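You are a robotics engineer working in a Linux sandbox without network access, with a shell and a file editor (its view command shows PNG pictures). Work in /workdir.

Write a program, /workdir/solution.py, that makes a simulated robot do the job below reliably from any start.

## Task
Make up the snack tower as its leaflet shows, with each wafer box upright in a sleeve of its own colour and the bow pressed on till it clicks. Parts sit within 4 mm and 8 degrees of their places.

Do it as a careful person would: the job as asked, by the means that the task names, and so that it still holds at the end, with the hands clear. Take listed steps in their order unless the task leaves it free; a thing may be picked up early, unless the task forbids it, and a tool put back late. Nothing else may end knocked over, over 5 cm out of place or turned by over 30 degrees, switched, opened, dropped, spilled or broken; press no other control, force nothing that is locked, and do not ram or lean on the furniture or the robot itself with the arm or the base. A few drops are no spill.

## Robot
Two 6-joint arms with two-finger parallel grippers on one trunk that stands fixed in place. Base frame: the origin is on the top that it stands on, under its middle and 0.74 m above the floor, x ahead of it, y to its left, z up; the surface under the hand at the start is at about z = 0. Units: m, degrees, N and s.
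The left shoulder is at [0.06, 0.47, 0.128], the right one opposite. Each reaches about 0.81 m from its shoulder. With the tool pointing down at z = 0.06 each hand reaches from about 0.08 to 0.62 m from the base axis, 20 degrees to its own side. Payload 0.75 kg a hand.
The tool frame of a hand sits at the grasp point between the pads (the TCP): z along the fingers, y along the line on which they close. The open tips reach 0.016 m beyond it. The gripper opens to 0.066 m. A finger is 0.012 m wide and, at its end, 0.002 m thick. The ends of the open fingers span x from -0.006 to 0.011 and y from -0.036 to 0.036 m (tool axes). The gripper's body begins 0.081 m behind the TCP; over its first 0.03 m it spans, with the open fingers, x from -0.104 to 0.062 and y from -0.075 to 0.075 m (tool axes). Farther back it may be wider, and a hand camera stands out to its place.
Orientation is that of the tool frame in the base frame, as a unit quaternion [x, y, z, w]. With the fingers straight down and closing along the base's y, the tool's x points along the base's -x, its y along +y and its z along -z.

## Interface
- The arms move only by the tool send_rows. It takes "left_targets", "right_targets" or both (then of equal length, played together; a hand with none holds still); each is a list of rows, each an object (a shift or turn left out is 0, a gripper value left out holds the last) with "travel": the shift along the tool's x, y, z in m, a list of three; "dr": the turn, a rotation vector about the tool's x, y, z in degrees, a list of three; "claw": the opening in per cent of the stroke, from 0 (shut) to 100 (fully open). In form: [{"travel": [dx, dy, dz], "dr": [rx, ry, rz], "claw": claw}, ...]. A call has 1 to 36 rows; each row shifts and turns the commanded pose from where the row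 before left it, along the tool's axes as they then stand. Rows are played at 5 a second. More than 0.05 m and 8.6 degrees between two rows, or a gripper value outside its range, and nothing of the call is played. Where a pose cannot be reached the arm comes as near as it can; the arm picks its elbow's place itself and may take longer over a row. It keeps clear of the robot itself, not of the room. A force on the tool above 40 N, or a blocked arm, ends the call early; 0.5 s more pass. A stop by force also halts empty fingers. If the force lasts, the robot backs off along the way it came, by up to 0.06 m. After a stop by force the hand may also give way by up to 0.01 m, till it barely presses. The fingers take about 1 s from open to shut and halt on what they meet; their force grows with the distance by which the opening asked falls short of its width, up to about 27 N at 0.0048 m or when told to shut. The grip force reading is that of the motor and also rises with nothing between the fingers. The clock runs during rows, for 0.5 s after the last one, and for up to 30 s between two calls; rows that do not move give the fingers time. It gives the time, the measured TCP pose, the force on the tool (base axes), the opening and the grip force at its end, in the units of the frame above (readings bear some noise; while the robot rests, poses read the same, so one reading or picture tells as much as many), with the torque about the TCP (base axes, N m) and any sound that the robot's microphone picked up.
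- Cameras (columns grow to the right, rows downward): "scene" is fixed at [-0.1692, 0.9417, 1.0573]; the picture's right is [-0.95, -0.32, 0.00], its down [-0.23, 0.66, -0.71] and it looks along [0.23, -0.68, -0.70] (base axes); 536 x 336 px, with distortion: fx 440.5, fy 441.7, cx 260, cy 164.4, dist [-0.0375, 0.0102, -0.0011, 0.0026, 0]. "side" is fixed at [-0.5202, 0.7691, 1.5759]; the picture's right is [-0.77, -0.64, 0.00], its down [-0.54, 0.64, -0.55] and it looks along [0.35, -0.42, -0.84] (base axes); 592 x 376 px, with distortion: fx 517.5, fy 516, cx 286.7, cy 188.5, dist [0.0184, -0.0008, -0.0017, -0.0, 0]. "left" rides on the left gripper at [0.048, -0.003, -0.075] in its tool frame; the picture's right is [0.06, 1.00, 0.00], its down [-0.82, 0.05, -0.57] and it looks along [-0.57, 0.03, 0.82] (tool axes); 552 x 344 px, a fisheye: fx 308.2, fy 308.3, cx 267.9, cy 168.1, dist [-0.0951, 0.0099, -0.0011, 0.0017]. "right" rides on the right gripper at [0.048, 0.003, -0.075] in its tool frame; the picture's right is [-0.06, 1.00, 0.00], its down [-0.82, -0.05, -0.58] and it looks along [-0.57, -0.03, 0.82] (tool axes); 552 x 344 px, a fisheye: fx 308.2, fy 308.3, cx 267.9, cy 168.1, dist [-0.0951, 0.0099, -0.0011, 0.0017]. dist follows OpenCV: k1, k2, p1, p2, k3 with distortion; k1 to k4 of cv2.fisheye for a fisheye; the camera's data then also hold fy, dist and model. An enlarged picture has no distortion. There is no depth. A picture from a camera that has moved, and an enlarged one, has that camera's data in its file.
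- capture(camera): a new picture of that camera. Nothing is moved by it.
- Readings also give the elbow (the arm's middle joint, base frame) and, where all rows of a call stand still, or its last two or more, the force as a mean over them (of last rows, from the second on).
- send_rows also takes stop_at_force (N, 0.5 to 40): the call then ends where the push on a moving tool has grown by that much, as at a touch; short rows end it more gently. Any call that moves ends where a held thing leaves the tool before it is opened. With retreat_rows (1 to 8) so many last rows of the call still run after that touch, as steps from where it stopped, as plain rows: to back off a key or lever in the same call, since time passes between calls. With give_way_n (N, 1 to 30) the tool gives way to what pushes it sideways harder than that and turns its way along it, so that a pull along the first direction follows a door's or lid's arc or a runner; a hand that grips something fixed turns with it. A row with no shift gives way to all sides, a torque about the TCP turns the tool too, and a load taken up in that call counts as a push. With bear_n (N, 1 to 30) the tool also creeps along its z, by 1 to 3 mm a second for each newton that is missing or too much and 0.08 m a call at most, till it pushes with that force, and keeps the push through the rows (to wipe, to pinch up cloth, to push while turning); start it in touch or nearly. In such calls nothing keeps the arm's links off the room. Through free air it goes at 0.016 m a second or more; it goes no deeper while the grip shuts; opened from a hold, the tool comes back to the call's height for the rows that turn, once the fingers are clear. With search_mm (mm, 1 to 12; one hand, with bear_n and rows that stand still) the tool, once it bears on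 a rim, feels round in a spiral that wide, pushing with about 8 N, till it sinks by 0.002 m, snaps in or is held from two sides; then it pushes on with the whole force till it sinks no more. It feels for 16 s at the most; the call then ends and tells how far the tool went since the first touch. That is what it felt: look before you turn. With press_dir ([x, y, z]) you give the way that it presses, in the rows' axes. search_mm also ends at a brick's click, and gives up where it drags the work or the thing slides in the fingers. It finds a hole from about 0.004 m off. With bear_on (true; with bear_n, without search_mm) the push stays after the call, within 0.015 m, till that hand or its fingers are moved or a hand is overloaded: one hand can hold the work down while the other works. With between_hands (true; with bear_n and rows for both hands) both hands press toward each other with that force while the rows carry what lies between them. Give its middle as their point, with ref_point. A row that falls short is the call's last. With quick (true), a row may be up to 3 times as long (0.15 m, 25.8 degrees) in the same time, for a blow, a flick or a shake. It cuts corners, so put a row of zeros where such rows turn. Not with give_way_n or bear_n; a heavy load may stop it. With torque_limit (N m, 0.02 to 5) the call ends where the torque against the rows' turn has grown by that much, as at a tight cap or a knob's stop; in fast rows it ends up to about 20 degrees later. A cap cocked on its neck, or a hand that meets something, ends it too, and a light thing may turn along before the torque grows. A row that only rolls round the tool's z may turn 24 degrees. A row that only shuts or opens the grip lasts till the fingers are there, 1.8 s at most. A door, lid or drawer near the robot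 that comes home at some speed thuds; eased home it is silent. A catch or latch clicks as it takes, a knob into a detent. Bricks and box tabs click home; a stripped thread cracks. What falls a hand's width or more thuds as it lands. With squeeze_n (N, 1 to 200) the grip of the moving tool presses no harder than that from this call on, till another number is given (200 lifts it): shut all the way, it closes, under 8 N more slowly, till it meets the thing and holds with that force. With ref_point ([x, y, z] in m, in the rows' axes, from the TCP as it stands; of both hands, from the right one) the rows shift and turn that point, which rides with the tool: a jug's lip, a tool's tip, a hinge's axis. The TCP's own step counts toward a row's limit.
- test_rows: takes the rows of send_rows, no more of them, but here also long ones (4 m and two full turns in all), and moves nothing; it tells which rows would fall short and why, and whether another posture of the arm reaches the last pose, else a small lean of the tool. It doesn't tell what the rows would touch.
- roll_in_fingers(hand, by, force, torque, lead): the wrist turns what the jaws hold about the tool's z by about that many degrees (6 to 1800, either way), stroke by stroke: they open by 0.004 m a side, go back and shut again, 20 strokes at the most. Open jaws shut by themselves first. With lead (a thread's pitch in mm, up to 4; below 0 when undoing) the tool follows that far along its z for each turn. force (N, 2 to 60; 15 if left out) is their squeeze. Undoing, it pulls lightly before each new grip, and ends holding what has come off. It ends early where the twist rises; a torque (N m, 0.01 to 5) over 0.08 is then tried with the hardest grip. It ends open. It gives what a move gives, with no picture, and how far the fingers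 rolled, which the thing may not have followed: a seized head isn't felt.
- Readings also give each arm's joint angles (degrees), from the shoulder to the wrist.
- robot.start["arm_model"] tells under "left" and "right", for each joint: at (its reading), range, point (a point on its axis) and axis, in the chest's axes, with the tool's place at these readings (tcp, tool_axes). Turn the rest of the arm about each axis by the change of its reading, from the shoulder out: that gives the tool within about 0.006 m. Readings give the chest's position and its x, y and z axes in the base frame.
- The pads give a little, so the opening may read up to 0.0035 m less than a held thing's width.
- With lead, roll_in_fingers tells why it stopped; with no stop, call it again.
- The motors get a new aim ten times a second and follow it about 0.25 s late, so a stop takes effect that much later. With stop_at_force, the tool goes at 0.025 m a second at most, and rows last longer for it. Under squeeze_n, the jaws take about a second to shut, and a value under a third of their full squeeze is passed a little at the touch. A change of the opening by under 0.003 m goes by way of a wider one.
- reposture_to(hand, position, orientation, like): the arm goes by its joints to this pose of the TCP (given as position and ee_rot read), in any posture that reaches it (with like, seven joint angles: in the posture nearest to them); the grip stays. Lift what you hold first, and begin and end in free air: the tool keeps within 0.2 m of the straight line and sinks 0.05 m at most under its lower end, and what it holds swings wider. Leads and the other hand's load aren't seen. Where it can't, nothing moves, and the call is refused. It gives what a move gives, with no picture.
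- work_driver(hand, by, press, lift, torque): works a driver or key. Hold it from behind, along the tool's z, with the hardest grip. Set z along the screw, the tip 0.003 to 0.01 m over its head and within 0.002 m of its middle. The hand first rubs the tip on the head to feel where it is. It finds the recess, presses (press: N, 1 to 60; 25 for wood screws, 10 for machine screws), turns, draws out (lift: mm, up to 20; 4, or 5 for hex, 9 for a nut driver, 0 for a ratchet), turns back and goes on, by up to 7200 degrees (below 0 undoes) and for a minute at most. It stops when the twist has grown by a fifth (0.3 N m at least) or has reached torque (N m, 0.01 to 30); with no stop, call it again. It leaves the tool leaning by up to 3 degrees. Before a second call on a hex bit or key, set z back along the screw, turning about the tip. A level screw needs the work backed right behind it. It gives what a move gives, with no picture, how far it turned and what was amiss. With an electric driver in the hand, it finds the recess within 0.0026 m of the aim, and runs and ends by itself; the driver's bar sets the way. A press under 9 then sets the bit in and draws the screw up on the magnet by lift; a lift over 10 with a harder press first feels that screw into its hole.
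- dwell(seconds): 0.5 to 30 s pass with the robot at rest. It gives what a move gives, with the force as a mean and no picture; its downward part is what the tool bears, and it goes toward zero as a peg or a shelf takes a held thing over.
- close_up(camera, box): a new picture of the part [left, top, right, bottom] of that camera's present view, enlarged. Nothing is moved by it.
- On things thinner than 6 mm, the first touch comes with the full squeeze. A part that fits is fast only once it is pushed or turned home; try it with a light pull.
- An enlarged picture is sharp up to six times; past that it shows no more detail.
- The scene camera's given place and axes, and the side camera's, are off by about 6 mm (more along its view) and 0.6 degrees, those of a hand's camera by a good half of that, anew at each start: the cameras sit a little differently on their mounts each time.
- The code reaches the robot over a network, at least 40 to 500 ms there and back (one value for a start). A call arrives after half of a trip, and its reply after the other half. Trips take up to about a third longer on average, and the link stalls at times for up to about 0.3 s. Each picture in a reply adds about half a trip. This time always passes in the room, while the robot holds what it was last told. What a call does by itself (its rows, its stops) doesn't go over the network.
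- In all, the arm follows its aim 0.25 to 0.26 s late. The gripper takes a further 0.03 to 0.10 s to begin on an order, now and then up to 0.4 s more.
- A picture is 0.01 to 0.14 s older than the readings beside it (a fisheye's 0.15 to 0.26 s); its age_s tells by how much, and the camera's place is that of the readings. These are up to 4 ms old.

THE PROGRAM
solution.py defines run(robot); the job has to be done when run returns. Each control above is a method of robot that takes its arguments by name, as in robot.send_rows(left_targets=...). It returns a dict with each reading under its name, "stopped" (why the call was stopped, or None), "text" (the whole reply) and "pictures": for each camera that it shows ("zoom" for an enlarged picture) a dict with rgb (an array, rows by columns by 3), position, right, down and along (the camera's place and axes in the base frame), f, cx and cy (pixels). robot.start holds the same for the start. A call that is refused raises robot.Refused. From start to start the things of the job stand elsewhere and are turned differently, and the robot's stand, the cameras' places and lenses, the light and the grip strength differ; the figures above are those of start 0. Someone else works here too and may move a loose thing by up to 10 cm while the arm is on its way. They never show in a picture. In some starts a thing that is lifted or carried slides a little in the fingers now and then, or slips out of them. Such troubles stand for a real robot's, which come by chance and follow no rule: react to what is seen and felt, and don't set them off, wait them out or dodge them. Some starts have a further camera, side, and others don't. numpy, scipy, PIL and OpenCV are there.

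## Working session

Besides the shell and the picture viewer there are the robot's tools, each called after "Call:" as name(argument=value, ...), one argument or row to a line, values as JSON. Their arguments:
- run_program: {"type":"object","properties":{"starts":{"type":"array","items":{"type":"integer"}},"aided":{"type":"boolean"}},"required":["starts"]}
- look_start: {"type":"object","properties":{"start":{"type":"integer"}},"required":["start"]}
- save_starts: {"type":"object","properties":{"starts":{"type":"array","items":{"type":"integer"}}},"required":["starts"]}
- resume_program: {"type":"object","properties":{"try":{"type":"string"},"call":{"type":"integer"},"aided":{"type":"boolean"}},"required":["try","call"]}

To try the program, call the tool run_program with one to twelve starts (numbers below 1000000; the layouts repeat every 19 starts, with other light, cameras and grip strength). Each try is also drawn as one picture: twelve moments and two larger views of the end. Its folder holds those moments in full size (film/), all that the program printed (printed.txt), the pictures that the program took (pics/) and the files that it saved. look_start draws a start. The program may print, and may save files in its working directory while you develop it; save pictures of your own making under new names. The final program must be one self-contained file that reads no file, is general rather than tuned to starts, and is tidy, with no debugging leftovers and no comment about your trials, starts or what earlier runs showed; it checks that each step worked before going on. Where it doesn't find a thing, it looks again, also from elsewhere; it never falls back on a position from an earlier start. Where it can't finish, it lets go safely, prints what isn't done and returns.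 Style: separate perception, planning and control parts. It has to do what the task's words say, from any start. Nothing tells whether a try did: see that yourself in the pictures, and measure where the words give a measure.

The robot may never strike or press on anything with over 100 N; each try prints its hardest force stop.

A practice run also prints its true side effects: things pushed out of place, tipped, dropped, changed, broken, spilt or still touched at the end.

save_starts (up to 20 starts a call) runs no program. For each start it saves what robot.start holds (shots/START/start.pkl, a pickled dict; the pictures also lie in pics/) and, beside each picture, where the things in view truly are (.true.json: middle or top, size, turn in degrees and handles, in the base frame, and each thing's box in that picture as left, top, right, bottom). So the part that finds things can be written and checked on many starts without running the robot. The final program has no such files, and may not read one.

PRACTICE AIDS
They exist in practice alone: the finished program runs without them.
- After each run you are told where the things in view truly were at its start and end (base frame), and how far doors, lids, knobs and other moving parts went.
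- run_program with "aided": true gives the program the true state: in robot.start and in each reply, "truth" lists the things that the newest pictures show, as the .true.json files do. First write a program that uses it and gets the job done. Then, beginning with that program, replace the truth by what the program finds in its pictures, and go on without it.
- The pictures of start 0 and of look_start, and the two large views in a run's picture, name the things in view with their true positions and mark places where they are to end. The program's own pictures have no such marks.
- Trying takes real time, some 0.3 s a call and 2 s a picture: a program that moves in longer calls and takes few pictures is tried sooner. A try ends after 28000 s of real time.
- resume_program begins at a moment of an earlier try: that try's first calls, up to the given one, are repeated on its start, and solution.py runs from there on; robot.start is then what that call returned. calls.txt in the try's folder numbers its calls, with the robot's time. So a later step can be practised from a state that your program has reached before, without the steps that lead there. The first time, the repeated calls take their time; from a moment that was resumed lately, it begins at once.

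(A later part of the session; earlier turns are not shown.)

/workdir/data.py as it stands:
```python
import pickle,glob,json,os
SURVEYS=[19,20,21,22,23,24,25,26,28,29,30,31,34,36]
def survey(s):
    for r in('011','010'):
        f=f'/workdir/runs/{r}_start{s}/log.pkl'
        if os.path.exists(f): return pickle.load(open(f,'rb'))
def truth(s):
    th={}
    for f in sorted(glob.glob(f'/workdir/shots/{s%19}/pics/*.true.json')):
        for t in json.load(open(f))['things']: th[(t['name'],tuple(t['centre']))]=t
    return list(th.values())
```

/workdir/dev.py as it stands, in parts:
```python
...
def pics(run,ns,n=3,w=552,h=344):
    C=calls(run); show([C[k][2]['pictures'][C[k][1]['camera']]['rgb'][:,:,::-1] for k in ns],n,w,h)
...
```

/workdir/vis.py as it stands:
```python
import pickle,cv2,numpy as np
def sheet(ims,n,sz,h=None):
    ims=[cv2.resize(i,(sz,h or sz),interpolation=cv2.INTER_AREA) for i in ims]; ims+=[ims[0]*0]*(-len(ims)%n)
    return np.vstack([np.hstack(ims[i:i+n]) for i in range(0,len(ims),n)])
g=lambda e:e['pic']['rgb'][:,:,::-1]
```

```bash
cd /workdir; awk -F' ' '{n=substr($1,2)+0; if (n>=560) print}' runs/043_start173/log.txt | grep -v -E "TRUTH|sight_host|find_held" | cut -c1-260 | head -120; cat src/c_robot.py
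```

```text
#576 t788 c51 lower left 9.7 n13 F[7.3 11.3 9.9] op20.8 rim21 14:0.1 11:0.5 8:0.7 5:0.5 2:0.8 1:0.7 -3:0.6 -6:0.6 -9:0.7 -11:0.9 -11:0.8 -12:1.2 -12:1.5 -11:1.5
#605 t822 c53 lower left 8.4 n14 F[5.3 9.8 10.1] op20.8 rim21 16:1.6 12:2.5 10:1.3 8:0.5 6:0.1 0:0.6 -3:0.1 -6:0.3 -6:0.5 -11:0.4 -12:0.4 -12:0.5 -12:0.7 -12:0.6 -13:1.3
#641 t877 c58 lower left 16.6 n11 F[7.2 11.0 7.5] op20.8 rim21 16:0.3 15:1.2 12:0.8 10:0.2 6:0.3 3:0.6 -0:0.7 -3:0.4 -4:0.4 -4:0.8 -4:0.7 -4:1.5
#678 t928 c62 lower left 12.5 n13 F[7.2 10.5 9.3] op20.8 rim21 16:1.8 14:2.0 11:0.9 10:0.4 7:0.2 3:0.7 -0:0.4 -3:0.4 -6:0.5 -9:0.3 -9:0.4 -9:0.6 -9:0.8 -8:1.1
#713 t977 c66 lower left 15.2 n11 F[7.6 11.0 8.1] op20.8 rim21 14:1.0 12:1.6 11:1.2 10:0.2 7:0.1 1:0.9 -2:0.3 -4:0.3 -6:0.6 -6:0.9 -6:1.2 -6:1.7
#726 t995 c68 PRINT Trying again: the tube does not go into its place. 
#729 t1001 c68 set_fingers 0.0 -> 20.7 F15.5
#733 t1008 c69 lower left 13.1 n1 F[0.2 -0.2 16.6] op20.9 end [-0.7 -0.3]
#797 t1106 c74 review_tower q0.41 n3960 0.89 0.92 0.95
#797 t1106 c76 confirm tu[233.1 -214.0 43.9] False q0.14 n352 [-20.2 5.1 -0.3 0.1 -1.0 -1.0]
#797 t1106 c77 take_stock base [359.5 -8.8 10.1] -86.5; gr[408.2 277.9 56.5] gr[143.1 283.8 47.5] gr[405.0 132.5 56.5] or[345.1 406.0 9.9]L or[333.9 198.7 56.5] or[496.5 237.2 56.5] tu[159.7 -247.4 38.0] tu[325.6 -42.4 161.9] missing [0, 0, 0, 0, 0] filled 000
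#797 t1106 c77 next_move ==== right tu[159.7 -247.4 38.0] w22 lean-17 cost4.1 -> [323.8 22.6 163.1] seat
#802 t1117 c78 confirm tu[159.7 -247.4 38.0] True q0.54 n44 [1.4 -0.1 -0.1 -0.1 -0.1 0.0]
#808 t1123 c78 lower left 0.2 n3 F[0.6 -0.3 3.7] op37.7 end [-2.2 -1.4]
#810 t1126 c78 set_fingers 0.0 -> 21.1 F15.7
#841 t1160 c79 lower left -1.1 n22 F[5.4 11.9 11.4] op20.9 rim21 16:1.8 10:3.9 5:2.4 5:2.2 4:1.3 7:0.1 5:0.5 -1:0.1 -5:0.2 -6:0.2 -10:0.5 -12:0.3 -16:0.6 -20:0.4 -20:0.7 -20:1.0 -21:1.1 -21:1.3 -21:2.1 -21:2.2 -22:2.5 -22:2.5 -22:3.0
#845 t1164 c79 check_seated q0.56 n33 miss [0.0 -0.1 -2.6] TRUE sweet tube [319.0 21.0 162.0] y150.0 t0
#845 t1164 c80 next_move ==== right tu[325.6 -42.4 161.9] w22 lean7 cost1.2 -> [125.0 89.0 37.9] ground
#850 t1172 c81 confirm tu[325.6 -42.4 161.9] True q0.47 n18 [3.3 -1.2 -0.0 0.4 -0.2 0.0]
#856 t1178 c81 lower left -0.0 n3 F[5.8 11.6 3.5] op37.8 end [-1.7 -0.1]
#859 t1182 c81 set_fingers 0.0 -> 20.6 F16.5
#873 t1205 c81 lower left 0.4 n6 F[-0.3 3.7 14.2] op20.6 end [0.6 2.1]
#876 t1210 c81 next_move ==== left tu[125.0 89.0 37.9] w22 lean-17 cost2.5 -> [393.8 23.6 163.0] seat
#883 t1223 c82 confirm tu[125.0 89.0 37.9] True q0.75 n43 [1.4 0.9 -1.0 -0.1 0.1 -0.0]
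#888 t1228 c82 lower left -0.3 n3 F[0.0 -0.8 3.8] op38.0 end [0.8 1.5]
#890 t1231 c82 set_fingers 0.0 -> 20.8 F16.2
#914 t1257 c83 lower left -1.0 n16 F[7.7 -8.8 7.3] op20.8 rim21 12:2.0 7:1.4 6:1.3 2:0.6 -1:0.7 -4:1.0 -5:0.6 -10:0.7 -12:0.9 -16:0.9 -18:1.1 -21:0.5 -21:0.5 -21:0.5 -22:0.6 -22:0.6 -22:0.4
#918 t1261 c83 check_seated q0.63 n36 miss [-0.2 -0.4 -0.7] TRUE sweet tube [385.0 21.0 162.0] y-17.0 t0
#942 t1306 c86 review_tower q0.45 n2099 0.82 0.95 0.95 0.95 -0.94
#942 t1306 c86 PRINT Trying again: a tube has left its place. 
#1000 t1384 c92 review_tower q0.41 n3827 0.84 0.93 0.88 0.94
#1000 t1384 c95 take_stock base [359.4 -10.4 9.1] -86.6; gr[409.7 276.9 56.5] gr[142.4 283.3 47.5] gr[406.2 131.1 56.5] or[346.0 406.1 9.7]L or[334.0 197.3 56.5] or[499.4 235.7 56.5] tu[194.9 -192.3 16.7]L missing [0, 0, 0, 0, 0] filled 000000111110
#1007 t1398 c96 confirm tu[194.9 -192.3 16.7]L True q0.64 n89 [1.2 -1.5 -0.3 -0.1 -0.1 -0.6]
#1007 t1398 c96 print_balance 0.20
#1010 t1403 c96 confirm tu[196.2 -193.8 16.8]L True q0.57 n136 [-1.6 1.0 -1.3 0.2 0.4 0.0]
#1010 t1403 c96 print_balance 0.15
#1013 t1409 c97 confirm tu[194.6 -192.8 16.5]L True q0.59 n178 [0.4 -0.4 -1.1 0.1 0.2 0.0]
#1013 t1409 c97 print_balance 0.22
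#1013 t1409 c97 inspect tu[195.0 -193.2 16.4]L tilt 98
#1013 t1409 c98 next_move ==== right tu[195.0 -193.2 16.4]L w22 lean45 cost3.1 -> [125.4 -192.0 37.8] ground
#1013 t1409 c98 next_move ==== right tu[195.0 -193.2 16.4]L w22 lean45 cost3.1 -> [125.4 -192.0 37.8] ground
#1018 t1416 c99 confirm tu[195.0 -193.2 16.4]L True q0.75 n28 [-0.3 -0.8 -0.2 1.0 1.7 -0.1]
#1023 t1421 c99 lower left -0.2 n3 F[-1.8 1.6 2.1] op38.2 end [-0.9 -1.4]
#1025 t1424 c99 set_fingers 0.0 -> 21.1 F15.5
#1035 t1438 c99 lower left -0.4 n4 F[1.1 2.9 12.4] op21.1 end [0.2 -1.7]
#1038 t1442 c99 next_move ==== right tu[125.4 -192.0 37.8] w22 lean7 cost0.9 -> [328.3 -44.6 162.2] seat
#1043 t1447 c100 confirm tu[125.4 -192.0 37.8] True q0.58 n48 [0.6 -0.5 -2.7 0.2 0.0 0.1]
#1048 t1452 c100 lower left -0.1 n3 F[-0.3 1.6 3.6] op38.0 end [0.4 -1.1]
#1049 t1454 c100 set_fingers 0.0 -> 20.9 F16.3
#1083 t1501 c103 lower left -1.5 n13 F[4.2 7.0 3.2] op20.9 rim21 14:1.2 10:3.1 8:1.0 6:0.5 3:0.2 1:0.5 -2:0.4 -6:0.6 -9:0.2 -13:0.3 -16:0.6 -20:0.9 -22:0.2 -23:0.4
#1087 t1505 c104 check_seated q0.55 n40 miss [0.8 0.3 -3.6] TRUE sweet tube [322.0 -47.0 162.0] y-51.0 t0
#1093 t1517 c104 END 000000111111 rss 311


# ======================================================================
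# Models: the robot
# ======================================================================

SIDES = {"left": 1, "right": -1}
UPPER_ARM, FOREARM, HAND = np.hypot(0.3, 0.06), 0.3, 0.2
ELBOW_BEND = np.arctan2(0.06, 0.3)
LOWEST = np.radians([-165, -98, 30, -165, 14, -165])
HIGHEST = np.radians([165, 66, 170, 165, 120, 165])
STROKE = 0.066

# Outline of one finger as its hand's camera sees it, from the inner base round the tip (y from the pad).
FINGER_OUTLINE = np.array([[-22.65, 6.15, -45], [-0.6, 0.1, 16], [9.7, 0.15, 16], [17.35, 19.95, -25],
                           [25, 30, -42], [22, 34, -62], [-20, 34, -66], [-24, 6, -62]]) / 1000


def shoulder(side):
    return np.array([0.06, 0.47 * SIDES[side], 0.128])


def arm_points(side, q):
    """Elbow, wrist and tool orientation at the joint angles q."""
    turned = rot_z(q[0])
    forearm = turned @ rot_y(q[1] + q[2])
    elbow = shoulder(side) + turned @ rot_y(q[1] + ELBOW_BEND)[:, 2] * UPPER_ARM
    return elbow, elbow + forearm[:, 2] * FOREARM, forearm @ rot_z(q[3]) @ rot_y(q[4]) @ rot_z(q[5])


def tool_pose(side, q):
    _, wrist, R = arm_points(side, q)
    return pose(wrist + R[:, 2] * HAND, R)


def jacobian(side, q, tip=(0, 0, 0)):
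    """How a point of the tool moves with each joint."""
    at = apply(tool_pose(side, q), tip)
    return np.array([apply(tool_pose(side, q + d), tip) - at for d in 1e-5 * np.eye(6)]).T / 1e-5


def joints_for(side, T):
    """Joint angles for a tool pose, elbow up; a pose out of reach gives the stretched arm."""
    wrist = T[:3, 3] - T[:3, 2] * HAND - shoulder(side)
    bend = np.arccos(np.clip((wrist @ wrist - UPPER_ARM ** 2 - FOREARM ** 2) / (2 * UPPER_ARM * FOREARM), -1, 1))
    lean = (np.arctan2(np.hypot(*wrist[:2]), wrist[2])
            - np.arctan2(FOREARM * np.sin(bend), UPPER_ARM + FOREARM * np.cos(bend)))
    M = (rot_z(heading(wrist)) @ rot_y(lean + bend)).T @ T[:3, :3]
    return np.array([heading(wrist), lean - ELBOW_BEND, bend + ELBOW_BEND, np.arctan2(M[1, 2], M[0, 2]),
                     np.arccos(np.clip(M[2, 2], -1, 1)), np.arctan2(M[2, 1], -M[2, 0])])


def within_limits(q):
    return bool(np.all((LOWEST < q) & (q < HIGHEST)))


def pointing_down(yaw=0.0, tilt=0.0):
    """Fingers down and the camera looking along yaw; a negative tilt swings the fingertips that way."""
    return rot_z(yaw) @ np.diag([-1.0, 1.0, -1.0]) @ rot_y(tilt)


def finger_outlines(opening):
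    return [(FINGER_OUTLINE + [0, opening / 2, 0]) * [1, sign, 1] for sign in (1, -1)]


def finger_points(opening):
    """Points on the outside of both fingers."""
    z = np.array([16, 10, 3, -5, -14, -24, -35, -45, -60])
    far, near = np.maximum(-0.6 - 0.361 * (16 - z), -24), 9.7 + 0.186 * (16 - z)
    thickness = np.interp(-z, [-16, 3, 25, 45], [2, 12, 20, 30])
    one = np.concatenate([np.c_[far + u * (near - far), v * thickness, z] for u, v in grid([0, 0.5, 1], [0, 1])]) / 1000
    return np.concatenate([(one + [0, opening / 2, 0]) * [1, sign, 1] for sign in (1, -1)])


def spanning(x, y, z):
    """A black block from its extents in millimetres."""
    low, high = np.array([x, y, z]).T / 1000
    return Solid(BLACK, pose((low + high) / 2), (high - low) / 2)


def lattice(solid, spacing):
    """Points all over the surface of a block."""
    points = grid(*[np.linspace(-1, 1, int(2 * half / spacing) + 2) for half in solid.half])
    return apply(solid.frame, points[np.abs(points).max(1) == 1] * solid.half)


HAND_BLOCKS = [spanning((-20, 18), (-75, 75), (-88, -64)), spanning((-39, 62), (-23, 23), (-92, -69)),
               spanning((-113, -39), (-23, 23), (-134, -92)), spanning((-39, 25), (-35, 35), (-230, -90))]
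HAND_POINTS = np.concatenate([lattice(solid, 0.028) for solid in HAND_BLOCKS])
MAST = [cylinder(BLACK, 0.108, 0, 0.07), cylinder(BLACK, 0.05, 0, 0.8)]
ROBOT_STAND = MAST + [cylinder(BLACK, diameter, 0, height, shoulder(side)[:2])
                      for side in SIDES for diameter, height in ((0.2, 0.015), (0.12, 0.16))]
# The space round an arm's foot that the robot will not let its hand enter: the radius every 15 degrees, and the height.
FOOT_RADII, FOOT_HEIGHT = np.array([111, 116, 122, 119, 114, 105, 114, 120, 123]) / 1000, 0.09


def foot_gap(side, points):
    """The room between some points and that space; since nothing solid is there, an overlap counts for less."""
    x, y, z = (points - shoulder(side) * [1, 1, 0]).T
    radii = np.interp(np.abs(np.arctan2(y, x)) / (15 * DEG), np.arange(len(FOOT_RADII)), FOOT_RADII)
    gap = np.maximum(np.hypot(x, y) - radii, z - FOOT_HEIGHT).min()
    return max(gap, 0.4 * gap)


def arm_solids(side, q, opening):
    """The hand, the fingers and the forearm as obstacles."""
    pad, elbow = 1000 * opening / 2, arm_points(side, q)[0]
    fingers = [spanning((-12, 16), across, (-64, 16)) for across in ((pad, pad + 16), (-pad - 16, -pad))]
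    forearm = cylinder(BLACK, 0.08, 0, FOREARM).moved(pose(elbow, rot_z(q[0]) @ rot_y(q[1] + q[2])))
    return [solid.moved(tool_pose(side, q)) for solid in HAND_BLOCKS + fingers] + [forearm]
```

```bash
cd /workdir; cat src/g_planning.py; cat src/b_kit.py
```

```text
# ======================================================================
# Planning: clearances, routes, viewpoints and grasps
# ======================================================================

PAD = np.array([0.004, 0.0, 0.006])
SIGHT_LINE = rot_y(-18 * DEG)
LONGEST_REACH = 0.59
TOUCHING = -0.005
DRAWN_IN = np.radians([0, -42, 105, 0, 114, 0])
# How much longer the ways by a waypoint count for each one of them that is found blocked.
DETOUR = 0.03
# How far the hand keeps from the robot's mast on its way.
BERTH = 0.1


class Room:
    """The solids that an arm has to keep clear of, besides the table."""

    def __init__(self, solids):
        self.solids = solids + ROBOT_STAND
        self.low, self.high = np.array([(s.corners.min(0), s.corners.max(0)) for s in self.solids]).transpose(1, 0, 2)

    def gap(self, points, margins, enough=0.03):
        """The least room that the points have beyond their margins; more than `enough` is not told apart."""
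        reach = (margins + enough)[:, None]
        least = min(enough, (points[:, 2] - margins).min())
        inside = np.all((points + reach > self.low[:, None]) & (points - reach < self.high[:, None]), axis=2)
        for index in np.flatnonzero(inside.any(1)):
            near = inside[index]
            least = min(least, (self.solids[index].distance(points[near]) - margins[near]).min())
        return least

    def clearance(self, side, q, opening, load=None):
        """The room round an arm at the joints q; load holds points of a held thing in the tool's axes."""
        elbow, wrist, R = arm_points(side, q)
        tool = pose(wrist + R[:, 2] * HAND, R)
        fingers, hand = apply(tool, finger_points(opening)), apply(tool, HAND_POINTS)
        groups = [(fingers, 0.001), (hand, 0.008), (np.linspace(wrist, (elbow + wrist) / 2, 5), 0.04)]
        if load is not None:
            groups.append((apply(tool, load), 0.001))
        gap = self.gap(*joined([(points, np.full(len(points), margin)) for points, margin in groups]))
        return min(gap, foot_gap(side, fingers), foot_gap(side, hand) + 0.004)

    def admits(self, side, tool, opening):
        q = joints_for(side, tool)
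        return q[2] > LOWEST[2] - 6 * DEG and self.clearance(side, q, opening) > TOUCHING

    def in_sight(self, eye, points):
        """Which of the points nothing hides from the eye."""
        return cast(self.solids, eye, unit(points - eye))[0] > np.linalg.norm(points - eye, axis=1) - 0.002


def resting_place(side):
    return pose([0.25, 0.45 * SIDES[side], 0.3], pointing_down())


def strain(q):
    """A cost for joint angles near their limits; infinite beyond them."""
    if not within_limits(q):
        return np.inf
    return float(np.sum(np.maximum(0, 1 - np.minimum(q - LOWEST, HIGHEST - q) / (25 * DEG)) ** 2))


def raised(side, T, height):
    """The pose lifted to at least this height, and drawn toward the shoulder as far as that needs."""
    T = shifted(T, UP * max(0, height - T[2, 3]))
    wrist = T[:3, 3] - T[:3, 2] * HAND - shoulder(side)
    reach = np.sqrt(max(0.01, LONGEST_REACH ** 2 - wrist[2] ** 2))
    return shifted(T, np.r_[wrist[:2] * min(0, reach / norm(wrist[:2]) - 1), 0])


def straight(side, A, B, length=0.02):
    """Joint angles along the straight line from one pose to another."""
    step = step_between(A, B)
    count = int(np.ceil(max(norm(step[:3]) / length, norm(step[3:]) / (4 * DEG), 1)))
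    return [joints_for(side, nudged(A, step * share)) for share in np.arange(1, count + 1) / count]


def joint_steps(side, a, b, length=0.04, turn=7 * DEG):
    """Even steps from joints a to joints b, each short enough for one row."""
    probes = [tool_pose(side, q) for q in np.linspace(a, b, 7)]
    steps = [step_between(A, B) for A, B in zip(probes, probes[1:])]
    count = max(np.abs(b - a).max() / (1.5 * turn), *(6 * max(norm(s[:3]) / length, norm(s[3:]) / turn) for s in steps))
    return list(np.linspace(a, b, int(count) + 2)[1:])


def waypoints(side, ends):
    """Joint angles that a path may go by: above and near its ends, and drawn in toward the shoulder."""
    tools, rest = [tool_pose(side, end) for end in ends], joints_for(side, resting_place(side))
    stops = [joints_for(side, raised(side, T, T[2, 3] + rise)) for T in tools for rise in np.arange(0.03, 0.26, 0.04)]
    for end in ends:
        stops += [end + RANDOM.normal([0, -0.25, 0, 0, 0, 0], 0.2) * size for size in np.linspace(0.3, 1.3, 30)]
        stops += [end + (rest - end) * RANDOM.uniform(0, 1, 6) for _ in range(15)]
        stops += [end + (DRAWN_IN - end) * share * [0, 1, 1, roll, 1, 0] for share in (0.4, 0.7, 1) for roll in (0, 1)]
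    return [stop for stop in stops + [rest] if within_limits(stop)]


def mast_gap(tool):
    return np.linalg.norm(apply(tool, [*HAND_POINTS, PAD])[:, :2], axis=1).min()


def routes(side, q, goal, room, opening, load=None):
    """Paths to a tool pose that keep their distance and cross the table high up; the shortest first."""
    ends = np.array([q, joints_for(side, goal)])
    places = [tool_pose(side, end)[:2, 3] for end in ends]
    needs = [min(0.008, room.clearance(side, end, opening, load) - 0.002) for end in ends]
    berth = min(BERTH, *(mast_gap(tool_pose(side, end)) - 0.01 for end in ends))
    if needs[1] < TOUCHING - 0.002:
        return

    def safe(joints):
        tool = tool_pose(side, joints)
        need = min(0.02, *(least + 0.2 * norm(tool[:2, 3] - place) for least, place in zip(needs, places)))
        return mast_gap(tool) > berth and room.clearance(side, joints, opening, load) > need

    nodes = np.array([*ends, *filter(safe, waypoints(side, ends))])
    poses = np.array([tool_pose(side, node) for node in nodes])
    lowest = np.array([apply(T, finger_points(opening) if load is None else load)[:, 2].min() for T in poses])
    low = np.clip((0.13 - np.minimum.outer(lowest, lowest)) / 0.04, 0, 1)
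    cost = (cdist(poses[:, :3, 3], poses[:, :3, 3]) + 0.1 * cdist(nodes, nodes) + 0.02
            + 5 * low * cdist(poses[:, :2, 3], poses[:, :2, 3]))
    checked = {}
    for _ in range(400):
        after, chain = dijkstra(cost, indices=1, return_predecessors=True)[1], [0]
        while chain[-1] > -1 and chain[-1] != 1:
            chain.append(after[chain[-1]])
        if chain[-1] < 0:
            return
        legs = list(zip(chain, chain[1:]))
        for a, b in legs:
            if (a, b) not in checked:
                checked[a, b] = all(map(safe, RANDOM.permutation(joint_steps(side, nodes[a], nodes[b], 0.015))))
            if not checked[a, b]:
                cost[a, b] = cost[b, a] = np.inf
                cost[[a, b]] += DETOUR
                break
        else:
            yield [step for a, b in legs for step in joint_steps(side, nodes[a], nodes[b])]
            cost[chain[:-1], chain[1:]] = cost[chain[1:], chain[:-1]] = np.inf


def sighting_pose(mount, target, distance, elevation, azimuth, roll):
    """The tool pose at which the camera sees the target just above the fingertips, looking along azimuth."""
    R = pointing_down(azimuth, elevation - 90 * DEG) @ rot_z(roll)
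    return pose(target - R[:, 2] * distance - R @ SIGHT_LINE.T @ mount[:3, 3], R @ SIGHT_LINE.T)


def viewpoints(camera, q, groups, room, distances, elevations, avoid):
    """Tool poses that aim the camera at the first group of points and show all groups, the best first.

    They look from another side than the eyes in `avoid`.
    """
    side, target, points, options = camera.side, groups[0].mean(0), np.concatenate(groups), []
    cuts = np.cumsum([len(group) for group in groups])[:-1]
    for distance, elevation, azimuth in grid(distances, np.radians(elevations), np.arange(0, 360, 22.5) * DEG):
        toward = rot_z(azimuth) @ rot_y(elevation)[:, 0]
        poses = [sighting_pose(camera.mount, target, distance, elevation, azimuth, roll)
                 for roll in np.arange(0, 360, 45) * DEG]
        poses = [(T, joints) for T in poses for joints in [joints_for(side, T)] if within_limits(joints)]
        in_sight = room.in_sight(target - toward * distance, points) if poses else None
        nearness = max([unit(target - eye) @ toward for eye in avoid], default=0)
        for T, joints in poses:
            showing = np.split(in_sight & camera.view_from(T).shows(points), cuts)
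            shown = np.prod([group.mean() + 0.01 for group in showing])
            effort = strain(joints) + 0.4 * np.abs(joints - q).max() + 0.5 * abs(joints[3])
            options.append((effort - 3 * np.log(shown) + 6 * max(0, nearness - 0.5) + 10 * distance, T, joints))
    options.sort(key=lambda option: option[0])
    return (T for _, T, joints in options if room.clearance(side, joints, STROKE) > 0.022)


def gauging_poses(camera, seating, height, shape, slip, host, solids):
    """Tool poses high over a seat, the best first: they show the host, and the held part against other colours."""
    def merit(T):
        edges = held_edges(shape, solids)(camera.view_from(T), T @ slip)[0]
        shown = camera.view_from(T).shows(apply(host.pose, host.shape.points)).mean()
        return len(edges) + 30 * shown - 60 * norm((T - seating)[:2, 3])

    shifts = grid([-0.04, 0, 0.04], [-0.04, 0, 0.04], [0])
    return sorted((raised(camera.side, shifted(seating, shift), height) for shift in shifts), key=merit, reverse=True)


def outlook(camera, q, points, need, room):
    """A tool pose from which the camera shows the points that need it most, and how well it shows each."""
    side, options = camera.side, []
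    chance = need * (np.linalg.norm(points - shoulder(side), axis=1) < 0.65)
    for target in RANDOM.choice(points, 250, p=chance / chance.sum()):
        angles = RANDOM.uniform([50 * DEG, -np.pi, -np.pi], [85 * DEG, np.pi, np.pi])
        T = sighting_pose(camera.mount, target, RANDOM.uniform(0.27, 0.38), *angles)
        joints = joints_for(side, T)
        if within_limits(joints):
            distance = np.linalg.norm(points - apply(T, camera.mount[:3, 3]), axis=1)
            shown = camera.view_from(T).shows(points) * np.minimum(1, 0.36 / distance) ** 3
            options.append((need @ shown / (3 + strain(joints) + 0.3 * np.abs(joints - q).max()), T, joints, shown))
    for _, T, joints, shown in sorted(options, key=lambda option: -option[0]):
        if room.clearance(side, joints, STROKE) > 0.02:
            return T, shown
    return None, np.zeros(len(points))


@dataclass(eq=False)
class Grip:
    """A way to hold a part: the tool's pose in the part's axes, and the width between the pads (0 for a push)."""

    tool: np.ndarray
    width: float
    cost: float
    play: float = 0.016

    @property
    def opening(self):
        return min(STROKE, self.width + self.play)

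    @property
    def release(self):
        return self.width + 0.008


def grips(width, spin, heights, leans, cost=0.0, shyness=(0,)):
    """Grips across the part's axis; a shy one stays that far short, so that the fingertips clear the table."""
    found = []
    for height, lean, shy in grid(heights, np.radians(leans), shyness):
        R = pointing_down(spin * DEG, lean)
        awkward = min(lean ** 2, 0.7 + 10 * abs(height))
        found.append(Grip(pose(UP * height - R @ (PAD + UP * shy), R), width, cost + awkward + 100 * shy))
    return found


def cramped(choice, offsets):
    """The same grips with barely open fingers and off the part's middle, for parts that stand in a tight place."""
    return [Grip(grip.tool @ pose([offset, 0, 0]), grip.width, grip.cost + 2, 0.009)
            for grip in choice for offset in offsets]


def pushes(shape):
    """Places for the fingertips behind either end of a lying part, with the back of a finger toward it."""
    return [Grip(pose(UP * height - R @ [0.0045, 0, 0.013], R), 0.0, 0.0)
            for height, spin, flip in grid([shape.bottom - 0.026, shape.top + 0.026], range(0, 180, 10), [90, -90])
            for R in [rot_z(spin * DEG) @ rot_x(flip * DEG)]]


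@dataclass
class Grips:
    """The grips with which a part is fitted to the tower, stood up from lying, laid elsewhere, and pushed."""

    fitting: list
    standing: list = ()
    laying: list = ()
    pushing: list = ()


STEEP, SQUARE, SHY = (-65, -55, -45, 45, 55, 65), (-120, -90, -65, 65, 90, 120), (0, 0.003, 0.006)
ALONG = np.array([-1, -0.5, 0, 0.5, 1])
BOX_GRIPS = Grips(grips(0.016, 90, [0.0345], [-4, 4, 11]) + grips(0.044, 0, [0.0345], [-14, -7, 0, 8, 16], 0.3),
                  grips(0.016, 90, [0.03, 0.015], STEEP) + grips(0.044, 0, [0.03, 0.015], STEEP, 0, SHY)
                  + cramped(grips(0.016, 90, [0.041], [-25, -10, 10, 25]), (-0.015, 0.015))
                  + cramped(grips(0.044, 0, [0.041], [-25, -10, 10, 25]), (-0.003, 0.003)),
                  grips(0.016, 90, 0.032 * ALONG, SQUARE) + grips(0.044, 0, 0.032 * ALONG, SQUARE, 0, SHY),
                  pushes(GREEN_BOX))
GRIPS = {
    GREEN_BOX: BOX_GRIPS,
    ORANGE_BOX: BOX_GRIPS,
    TUBE: Grips(grips(0.022, 0, [0.027], [-9, 0], 0, (0, 0.004)) + grips(0.022, 0, [0.027], [-17, 7], 0.25, (0, 0.004)),
                grips(0.022, 0, [0.022, 0.01], STEEP, 0, SHY)
                + cramped(grips(0.022, 0, [0.031], [-30, -15, 15, 30]), [0]),
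                grips(0.022, 0, 0.024 * ALONG, SQUARE, 0, SHY), pushes(TUBE)),
    TIER: Grips(grips(0.0278, 0, [0.048], [-27, -18, -9, 0, 9, 18, 27])),
    BOW: Grips(grips(0.04, 0, [0.03], [-24, -16, -8, 0, 8, 16, 24]),
               grips(0.04, 0, [0.03], [-45, -35, 35, 45]),
               grips(0.04, 0, [0.03], [-140, -130, -120, -90, -65, 65, 90, 120, 130, 140])),
}


@dataclass
class Move:
    """One arm takes a thing, which it regards as standing at `start`, and puts it at `goal`."""

    side: str
    thing: Thing
    grip: Grip
    start: np.ndarray
    goal: np.ndarray
    cost: float

    def bar(self):
        """Keeps this arm and grip out of further plans for the thing."""
        self.thing.barred |= {(self.side, self.grip)}


def turns(shape, T):
    """The poses in which the shape looks the same as at T, with its upper end kept."""
    if not shape.period and abs(T[2, 2]) < 0.9:
        T = T @ pose(R=rot_z(heading(T[2, :2])))
    return [T @ pose(R=rot_z(angle)) for angle in np.arange(0, 2 * np.pi - 1e-6, shape.period or 15 * DEG)]


def best_hold(side, grip, poses, room, opening, rises, least):
    """Of these poses of a part, the one at which the arm has it easiest in this grip; with the cost.

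    The arm must also reach the pose raised by each of `rises`, and have `least` room at the first.
    """
    options = []
    for T in poses:
        tool = T @ grip.tool
        if abs(tool[2, 1]) < 0.4 and tool[2, 2] < -0.3:
            joints = [joints_for(side, shifted(tool, UP * rise)) for rise in rises]
            cost = max(map(strain, joints)) + 1.5 * (1 + tool[2, 2]) + 8 * tool[2, 1] ** 2 + 0.2 * abs(joints[0][3])
            options.append((cost, T, joints[0]))
    best = np.inf, None
    for cost, T, joints in sorted(options, key=lambda option: option[0]):
< truncated lines 312-365 >
...= np.min([np.linalg.norm(spots - shoulder(side), axis=1) for side in sides], axis=0)
    cost = np.linalg.norm(spots - thing.middle, axis=1) + 5 * np.maximum(0, far - reach) + 6 * np.maximum(0, 0.1 - free)
    chosen = []
    for index in np.argsort(cost):
        apart = all(norm(spots[index] - other) > 0.05 for other in chosen)
        if len(chosen) < 8 and apart and free[index] > max(0.05, radius + 0.01):
            chosen.append(spots[index])
    return chosen


def plan_standing(thing, seats, rises, things, ground, least):
    """A move that stands the thing on a spot from which it can then be fitted, or failing that on any spot."""
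    others = [other for other in things if other is not thing]
    room, shape, fallback = Room(solids_of(others)), thing.shape, None
    picks = pick_options(thing, [*GRIPS[shape].fitting, *GRIPS[shape].standing], Room(solids_of(things)), least)
    fittings = {side: [Move(side, thing, grip, None, None, 0) for grip in GRIPS[shape].fitting] for side in SIDES}
    onward = [side for side in SIDES if completed(fittings[side], seats, room, rises, least)]
    if not picks or not onward:
        return None
    for spot in (good_spots(thing, room, ground, 0.03, onward, 0.5)
                 + good_spots(thing, room, ground, 0.03, [picks[0].side], 0.42)):
        goals = [shape.resting(rot_z(yaw), spot[:2], spot[2]) for yaw in np.arange(0, shape.period or 0.1, 22.5 * DEG)]
        move = completed(picks, goals, room, (0, 0.03), 0.008)
        if move and passable(move, others):
            stood = Thing(shape, move.goal)
            if plan_fitting(stood, seats, rises, others + [stood], least):
                return move
            fallback = fallback or move
    return fallback if thing.lying else None


def easy_to_stand(thing, things, least):
    """Whether an arm has room and ease to grip a lying thing for standing it up."""
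    picks = pick_options(thing, GRIPS[thing.shape].standing, Room(solids_of(things)), least)
    return bool(picks) and picks[0].cost < 3.5


def plan_laying(thing, things, ground, least):
    """A move that lays a lying thing where there is room to stand it up, its upper end away from the shoulder."""
    others = [other for other in things if other is not thing]
    room, shape = Room(solids_of(others)), thing.shape
    picks = pick_options(thing, GRIPS[shape].laying, Room(solids_of(things)), least)
    for spot in good_spots(thing, room, ground, 0.052, [picks[0].side], 0.42) if picks else []:
        away = heading(spot - shoulder(picks[0].side))
        goals = [shape.resting(rot_z(away - heading(R[:, 2]) + turn) @ R, spot[:2], spot[2])
                 for R in shape.rests[1:] for turn in np.radians([-90, -60, -30, 0, 30, 60, 90])]
        move = completed(picks, goals, room, (0.001, 0.03), 0)
        laid = move and Thing(shape, move.goal)
        if laid and easy_to_stand(laid, others + [laid], least) and passable(move, others):
            return move
    return None


def plan_pushing(thing, things, ground, least):
    """A push that slides a lying thing along its length to where the fingers can get round it, or None."""
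    others = [other for other in things if other is not thing]
    room, shape, choice = Room(solids_of(others)), thing.shape, GRIPS[thing.shape]
    for push in pick_options(thing, choice.pushing, Room(solids_of(things)), least)[:12]:
        along = -np.sign(push.grip.tool[2, 3]) * unit(push.start[:3, 2] * [1, 1, 0])
        for length in (0.04, 0.06, 0.08, 0.1):
            pushed = Thing(shape, shifted(push.start, along * length))
            points = apply(pushed.pose, np.concatenate([shape.corners, shape.points])) + UP * 0.004
            blocked = room.gap(points, np.zeros(len(points))) < 0 or cdist([pushed.middle], ground[:, :3]).min() > 0.075
            _, reached = best_hold(push.side, push.grip, [pushed.pose], room, push.grip.opening, (0, 0.03), least)
            if blocked or reached is None:
                break
            if len(pick_options(pushed, choice.standing + choice.laying, Room(solids_of(others + [pushed])), 0)) > 7:
                return replace(push, goal=pushed.pose)
    return None


def plan_readying(thing, seats, rises, things, ground, least):
    """A move after which a thing that cannot be fitted as it is will be nearer to that, or None."""
    standing = plan_standing(thing, seats, rises, things, ground, least)
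    if not thing.lying or (standing and easy_to_stand(thing, things, least)):
        return standing
    return plan_laying(thing, things, ground, least) or standing or plan_pushing(thing, things, ground, least)


def cheapest(moves):
    return min(filter(None, moves), key=lambda move: move.cost, default=None)


def places_to_set_down(side, thing, grip, origin, things, ground):
    """Poses on the ground for a thing that is in the fingers: where it stood, and then nearby."""
    room, shape = Room(solids_of(things)), thing.shape
    choices = [turns(shape, origin)]
    for R in shape.rests:
        radius = np.linalg.norm((shape.corners @ R.T)[:, :2], axis=1).max() + 0.003
        choices += [[T for yaw in np.arange(0, 360, 22.5) * DEG
                     for T in turns(shape, shape.resting(rot_z(yaw) @ R, spot[:2], spot[2]))]
                    for spot in good_spots(thing, room, ground, radius, [side], 0.42)]
    places = (best_hold(side, grip, poses, room, grip.release, (0.001, 0.03), -0.002)[1] for poses in choices)
    return (place for place in places if place is not None)


# ======================================================================
# Models: the parts of the kit
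# ======================================================================

GREEN, ORANGE, PURPLE, RED, PINK, GOLD, WOOD, BLACK, GREY, ANY = range(10)


@dataclass
class Solid:
    """A block or a cylinder of one colour; with a wall it is an open sleeve or ring."""

    colour: int
    frame: np.ndarray
    half: np.ndarray
    round: bool = False
    wall: float = 0.0

    def moved(self, T):
        return replace(self, frame=T @ self.frame)

    @property
    def corners(self):
        """Points round the lower and then round the upper face."""
        a = np.linspace(0, 2 * np.pi, max(16, int(self.half[0] / 0.0015)), endpoint=False)
        ring = np.c_[np.cos(a), np.sin(a)] if self.round else [(1, 1), (-1, 1), (-1, -1), (1, -1)]
        return apply(self.frame, [(x, y, z) for z in (-1, 1) for x, y in ring] * self.half)

    def hit(self, eye, rays):
        """How far each ray runs before it meets the solid (inf where it misses)."""
        origin, rays = apply(inverse(self.frame), eye), rays @ self.frame[:3, :3] + 1e-12
        middle, spread = -origin[2] / rays[:, 2], self.half[2] / np.abs(rays[:, 2])
        enter, leave = self._crossing(origin, rays, self.half)
        enter, leave = np.maximum(enter, middle - spread), np.minimum(leave, middle + spread)
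        if self.wall:
            hole_enter, hole_leave = self._crossing(origin, rays, self.half - self.wall)
            enter = np.where((hole_enter < enter) & (enter < hole_leave), hole_leave, enter)
        return np.where((0 < enter) & (enter < leave), enter, np.inf)

    def _crossing(self, origin, rays, half):
        if self.round:
            a, b = (rays[:, :2] ** 2).sum(1), rays[:, :2] @ origin[:2]
            square = b * b - a * (origin[:2] @ origin[:2] - half[0] ** 2)
            root = np.sign(square) * np.sqrt(np.abs(square))
            return (-b - root) / a, (-b + root) / a
        middle, spread = -origin[:2] / rays[:, :2], half[:2] / np.abs(rays[:, :2])
        return (middle - spread).max(1), (middle + spread).min(1)

    def distance(self, points):
        """Signed distance of points from the solid, its hole taken as filled."""
        local = np.abs(apply(inverse(self.frame), points))
        if self.round:
            local = np.stack([np.hypot(local[..., 0], local[..., 1]), 0 * local[..., 1], local[..., 2]], -1)
        excess = local - self.half * [1, 1e3 if self.round else 1, 1]
        return np.linalg.norm(np.maximum(excess, 0), axis=-1) + np.minimum(excess.max(-1), 0)

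    def edges(self, eye):
        """Points along the edges and the outline as seen from the eye, with the edges' directions."""
        x, y, z = self.half
        levels = [(0, z), (0, -z)] + ([(self.wall, z)] if self.wall else [])
        if self.round:
            origin = apply(inverse(self.frame), eye)
            turn = np.arccos(min(0.9, x / (np.hypot(*origin[:2]) + 1e-9)))
            uprights = [(x * np.cos(a), x * np.sin(a)) for a in heading(origin) + np.array([-turn, turn])]
            pieces = [circle(x - inset, level) for inset, level in levels]
        else:
            signs = np.array([(1, 1), (-1, 1), (-1, -1), (1, -1), (1, 1)])
            uprights = signs[:4] * (x, y)
            pieces = [segment([*a * (x - inset, y - inset), level], [*b * (x - inset, y - inset), level])
                      for inset, level in levels for a, b in zip(signs, signs[1:])]
        pieces += [segment([*at, -z], [*at, z]) for at in uprights]
        points, directions = joined(pieces)
        return apply(self.frame, points), directions @ self.frame[:3, :3].T

    def patches(self):
        """Points spread over the outer faces, each with its outward normal scaled by its area."""
        spacing = min(0.025, np.sqrt(np.prod(np.sort(self.half)[1:])) / 2.6)
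        ticks = [spread_over(h, spacing) for h in self.half]
        pieces = []
        for axis, sign in itertools.product([2] if self.round else range(3), (-1, 1)):
            face = grid(*[[sign * self.half[i]] if i == axis else ticks[i] for i in range(3)])
            area = 4 * self.half.prod() / self.half[axis] / len(face)
            if self.round:
                face = face[np.hypot(face[:, 0], face[:, 1]) < self.half[0]]
            if axis < 2 or not self.wall:
                pieces.append((face, np.tile(sign * area * np.eye(3)[axis], (len(face), 1))))
        if self.round:
            angle, height = grid(np.arange(12) * 30 * DEG, ticks[2]).T
            outward = np.c_[np.cos(angle), np.sin(angle), 0 * angle]
            area = 4 * np.pi * self.half[0] * self.half[2] / len(angle)
            pieces.append((outward * self.half[0] + np.outer(height, UP), outward * area))
        points, normals = joined(pieces)
        return apply(self.frame, points), normals @ self.frame[:3, :3].T


def block(colour, size, bottom, top, at=(0, 0), yaw=0.0, wall=0.0):
    half = np.array([*size, top - bottom]) / 2
    return Solid(colour, pose([*at, (bottom + top) / 2], rot_z(yaw)), half, False, wall)


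def cylinder(colour, diameter, bottom, top, at=(0, 0), wall=0.0):
    return replace(block(colour, (diameter, diameter), bottom, top, at, wall=wall), round=True)


def cast(solids, eye, rays):
    """Distance and colour of what each ray meets first."""
    distances = np.array([solid.hit(eye, rays) for solid in solids])
    colours = np.array([solid.colour for solid in solids])[distances.argmin(0)]
    nearest = distances.min(0)
    return nearest, np.where(np.isfinite(nearest), colours, ANY)


class Shape:
    """A rigid body made of solids.

    marks are the solids whose colour gives it away, rests the orientations in which it can lie on the table,
    and period the turn about its own z after which it looks the same (0 for a round thing).
    """

    def __init__(self, name, solids, marks=None, rests=(), period=2 * np.pi):
        self.name, self.solids, self.period = name, solids, period
        self.rests, self.colour = [np.eye(3), *rests], solids[0].colour
        self.corners = np.concatenate([solid.corners for solid in solids])
        self.bottom, self.top = self.corners[:, 2].min(), self.corners[:, 2].max()
        patches = [(*s.patches(), s.colour) for s in marks or solids]
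        self.points, self.normals, self.colours = joined([(p, n, np.full(len(p), c)) for p, n, c in patches])

    def at(self, T):
        return [solid.moved(T) for solid in self.solids]

    def moved(self, T):
        """The same body, described in other axes."""
        other = copy.copy(self)
        other.solids, other.corners = self.at(T), apply(T, self.corners)
        other.points, other.normals = apply(T, self.points), self.normals @ T[:3, :3].T
        return other

    def resting(self, R, xy, ground):
        """The pose with the orientation R whose lowest point touches the ground."""
        return pose([*xy, ground - (self.corners @ R[2]).min()], R)


def around(radius, angle):
    return radius * np.cos(angle), radius * np.sin(angle)


BOARD_TOP = 0.009
DISC, SLEEVE_TOP, POST_TOP = 0.008, 0.0337, 0.1103
SLEEVES = [block((ORANGE, GREEN)[k % 2], (0.0235, 0.0518), DISC, SLEEVE_TOP, around(0.0644, a), a, 0.0027)
           for k, a in enumerate((30 + 60 * np.arange(6)) * DEG)]
POST = cylinder(PINK, 0.054, DISC, POST_TOP)
BASE = Shape("tower base", [cylinder(GOLD, 0.196, 0, DISC), POST, *SLEEVES], [POST, *SLEEVES])
PEG = Shape("peg", [block(WOOD, (0.0196, 0.0196), POST_TOP, 0.121), block(WOOD, (0.013, 0.013), 0.121, 0.127)])

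TRAY, RING_TOP, KNOB_TOP, PIN_TOP = 0.005, 0.026, 0.063, 0.073
RINGS = [cylinder(PINK, 0.0299, TRAY, RING_TOP, around(0.047, a), 0.0023) for a in (45 + 90 * np.arange(4)) * DEG]
KNOB, PLATE = block(PINK, (0.0278, 0.0278), TRAY, KNOB_TOP), cylinder(GOLD, 0.156, 0, TRAY)
TIER = Shape("upper tier", [KNOB, *RINGS, PLATE, cylinder(WOOD, 0.007, KNOB_TOP, PIN_TOP)], [KNOB, *RINGS],
             period=90 * DEG)

GREEN_BOX, ORANGE_BOX = (Shape(f"{name} box", [block(colour, (0.016, 0.044), -0.0475, 0.0475)], None,
                               [rot_y(90 * DEG), rot_x(90 * DEG)], np.pi)
                         for name, colour in (("green", GREEN), ("orange", ORANGE)))
TUBE = Shape("tube", [cylinder(PURPLE, 0.022, -0.038, 0.038)], None, [rot_y(90 * DEG)], 0)
STEM, LOOPS = cylinder(RED, 0.0215, 0, 0.025), cylinder(RED, 0.042, 0.021, 0.04)
BOW = Shape("bow", [cylinder(RED, 0.038, 0.025, 0.037), cylinder(RED, 0.029, 0.037, 0.046), STEM], None,
            [rot_y(70 * DEG), rot_y(90 * DEG)], 0)

PLANK = block(WOOD, (0.3, 0.64), 0, BOARD_TOP)
HOLDERS = ([block(WOOD, (0.029, 0.057), BOARD_TOP, 0.021, at, wall=0.005)
            for at in grid([-0.089, 0, 0.089], [0.19, 0.275])]
           + [cylinder(WOOD, 0.035, BOARD_TOP, 0.021, (-0.109 + 0.032 * (k % 2), -0.152 - 0.047 * k), 0.005)
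              for k in range(4)])
WALL_BEHIND = block(ANY, (0.1, 2.0), 0, 1.0, (0.442, 0))
BOARD = Shape("board", [PLANK, *HOLDERS, WALL_BEHIND], [PLANK])

CARD = pose(R=rot_y(-62 * DEG))
DRAWINGS = [solid.moved(CARD) for solid in (cylinder(GOLD, 0.104, 0, 0.0005, (0.068, -0.124)),
                                            block(ORANGE, (0.04, 0.03), 0, 0.0005, (0.046, 0.044)),
                                            block(GREEN, (0.04, 0.02), 0, 0.0005, (0.045, 0.011)))]
LEAFLET = Shape("leaflet", [block(ANY, (0.3, 0.42), -0.17, 0, (0.15, 0)).moved(CARD), DRAWINGS[0]], DRAWINGS)
```

```bash
cd /workdir; export OMP_NUM_THREADS=1 OPENBLAS_NUM_THREADS=1; python3 -c "
exec(open('/workdir/dev.py').read())
pics('043_start173',[425,428,498,501,527,530])
"
```

```text
(no output)
```

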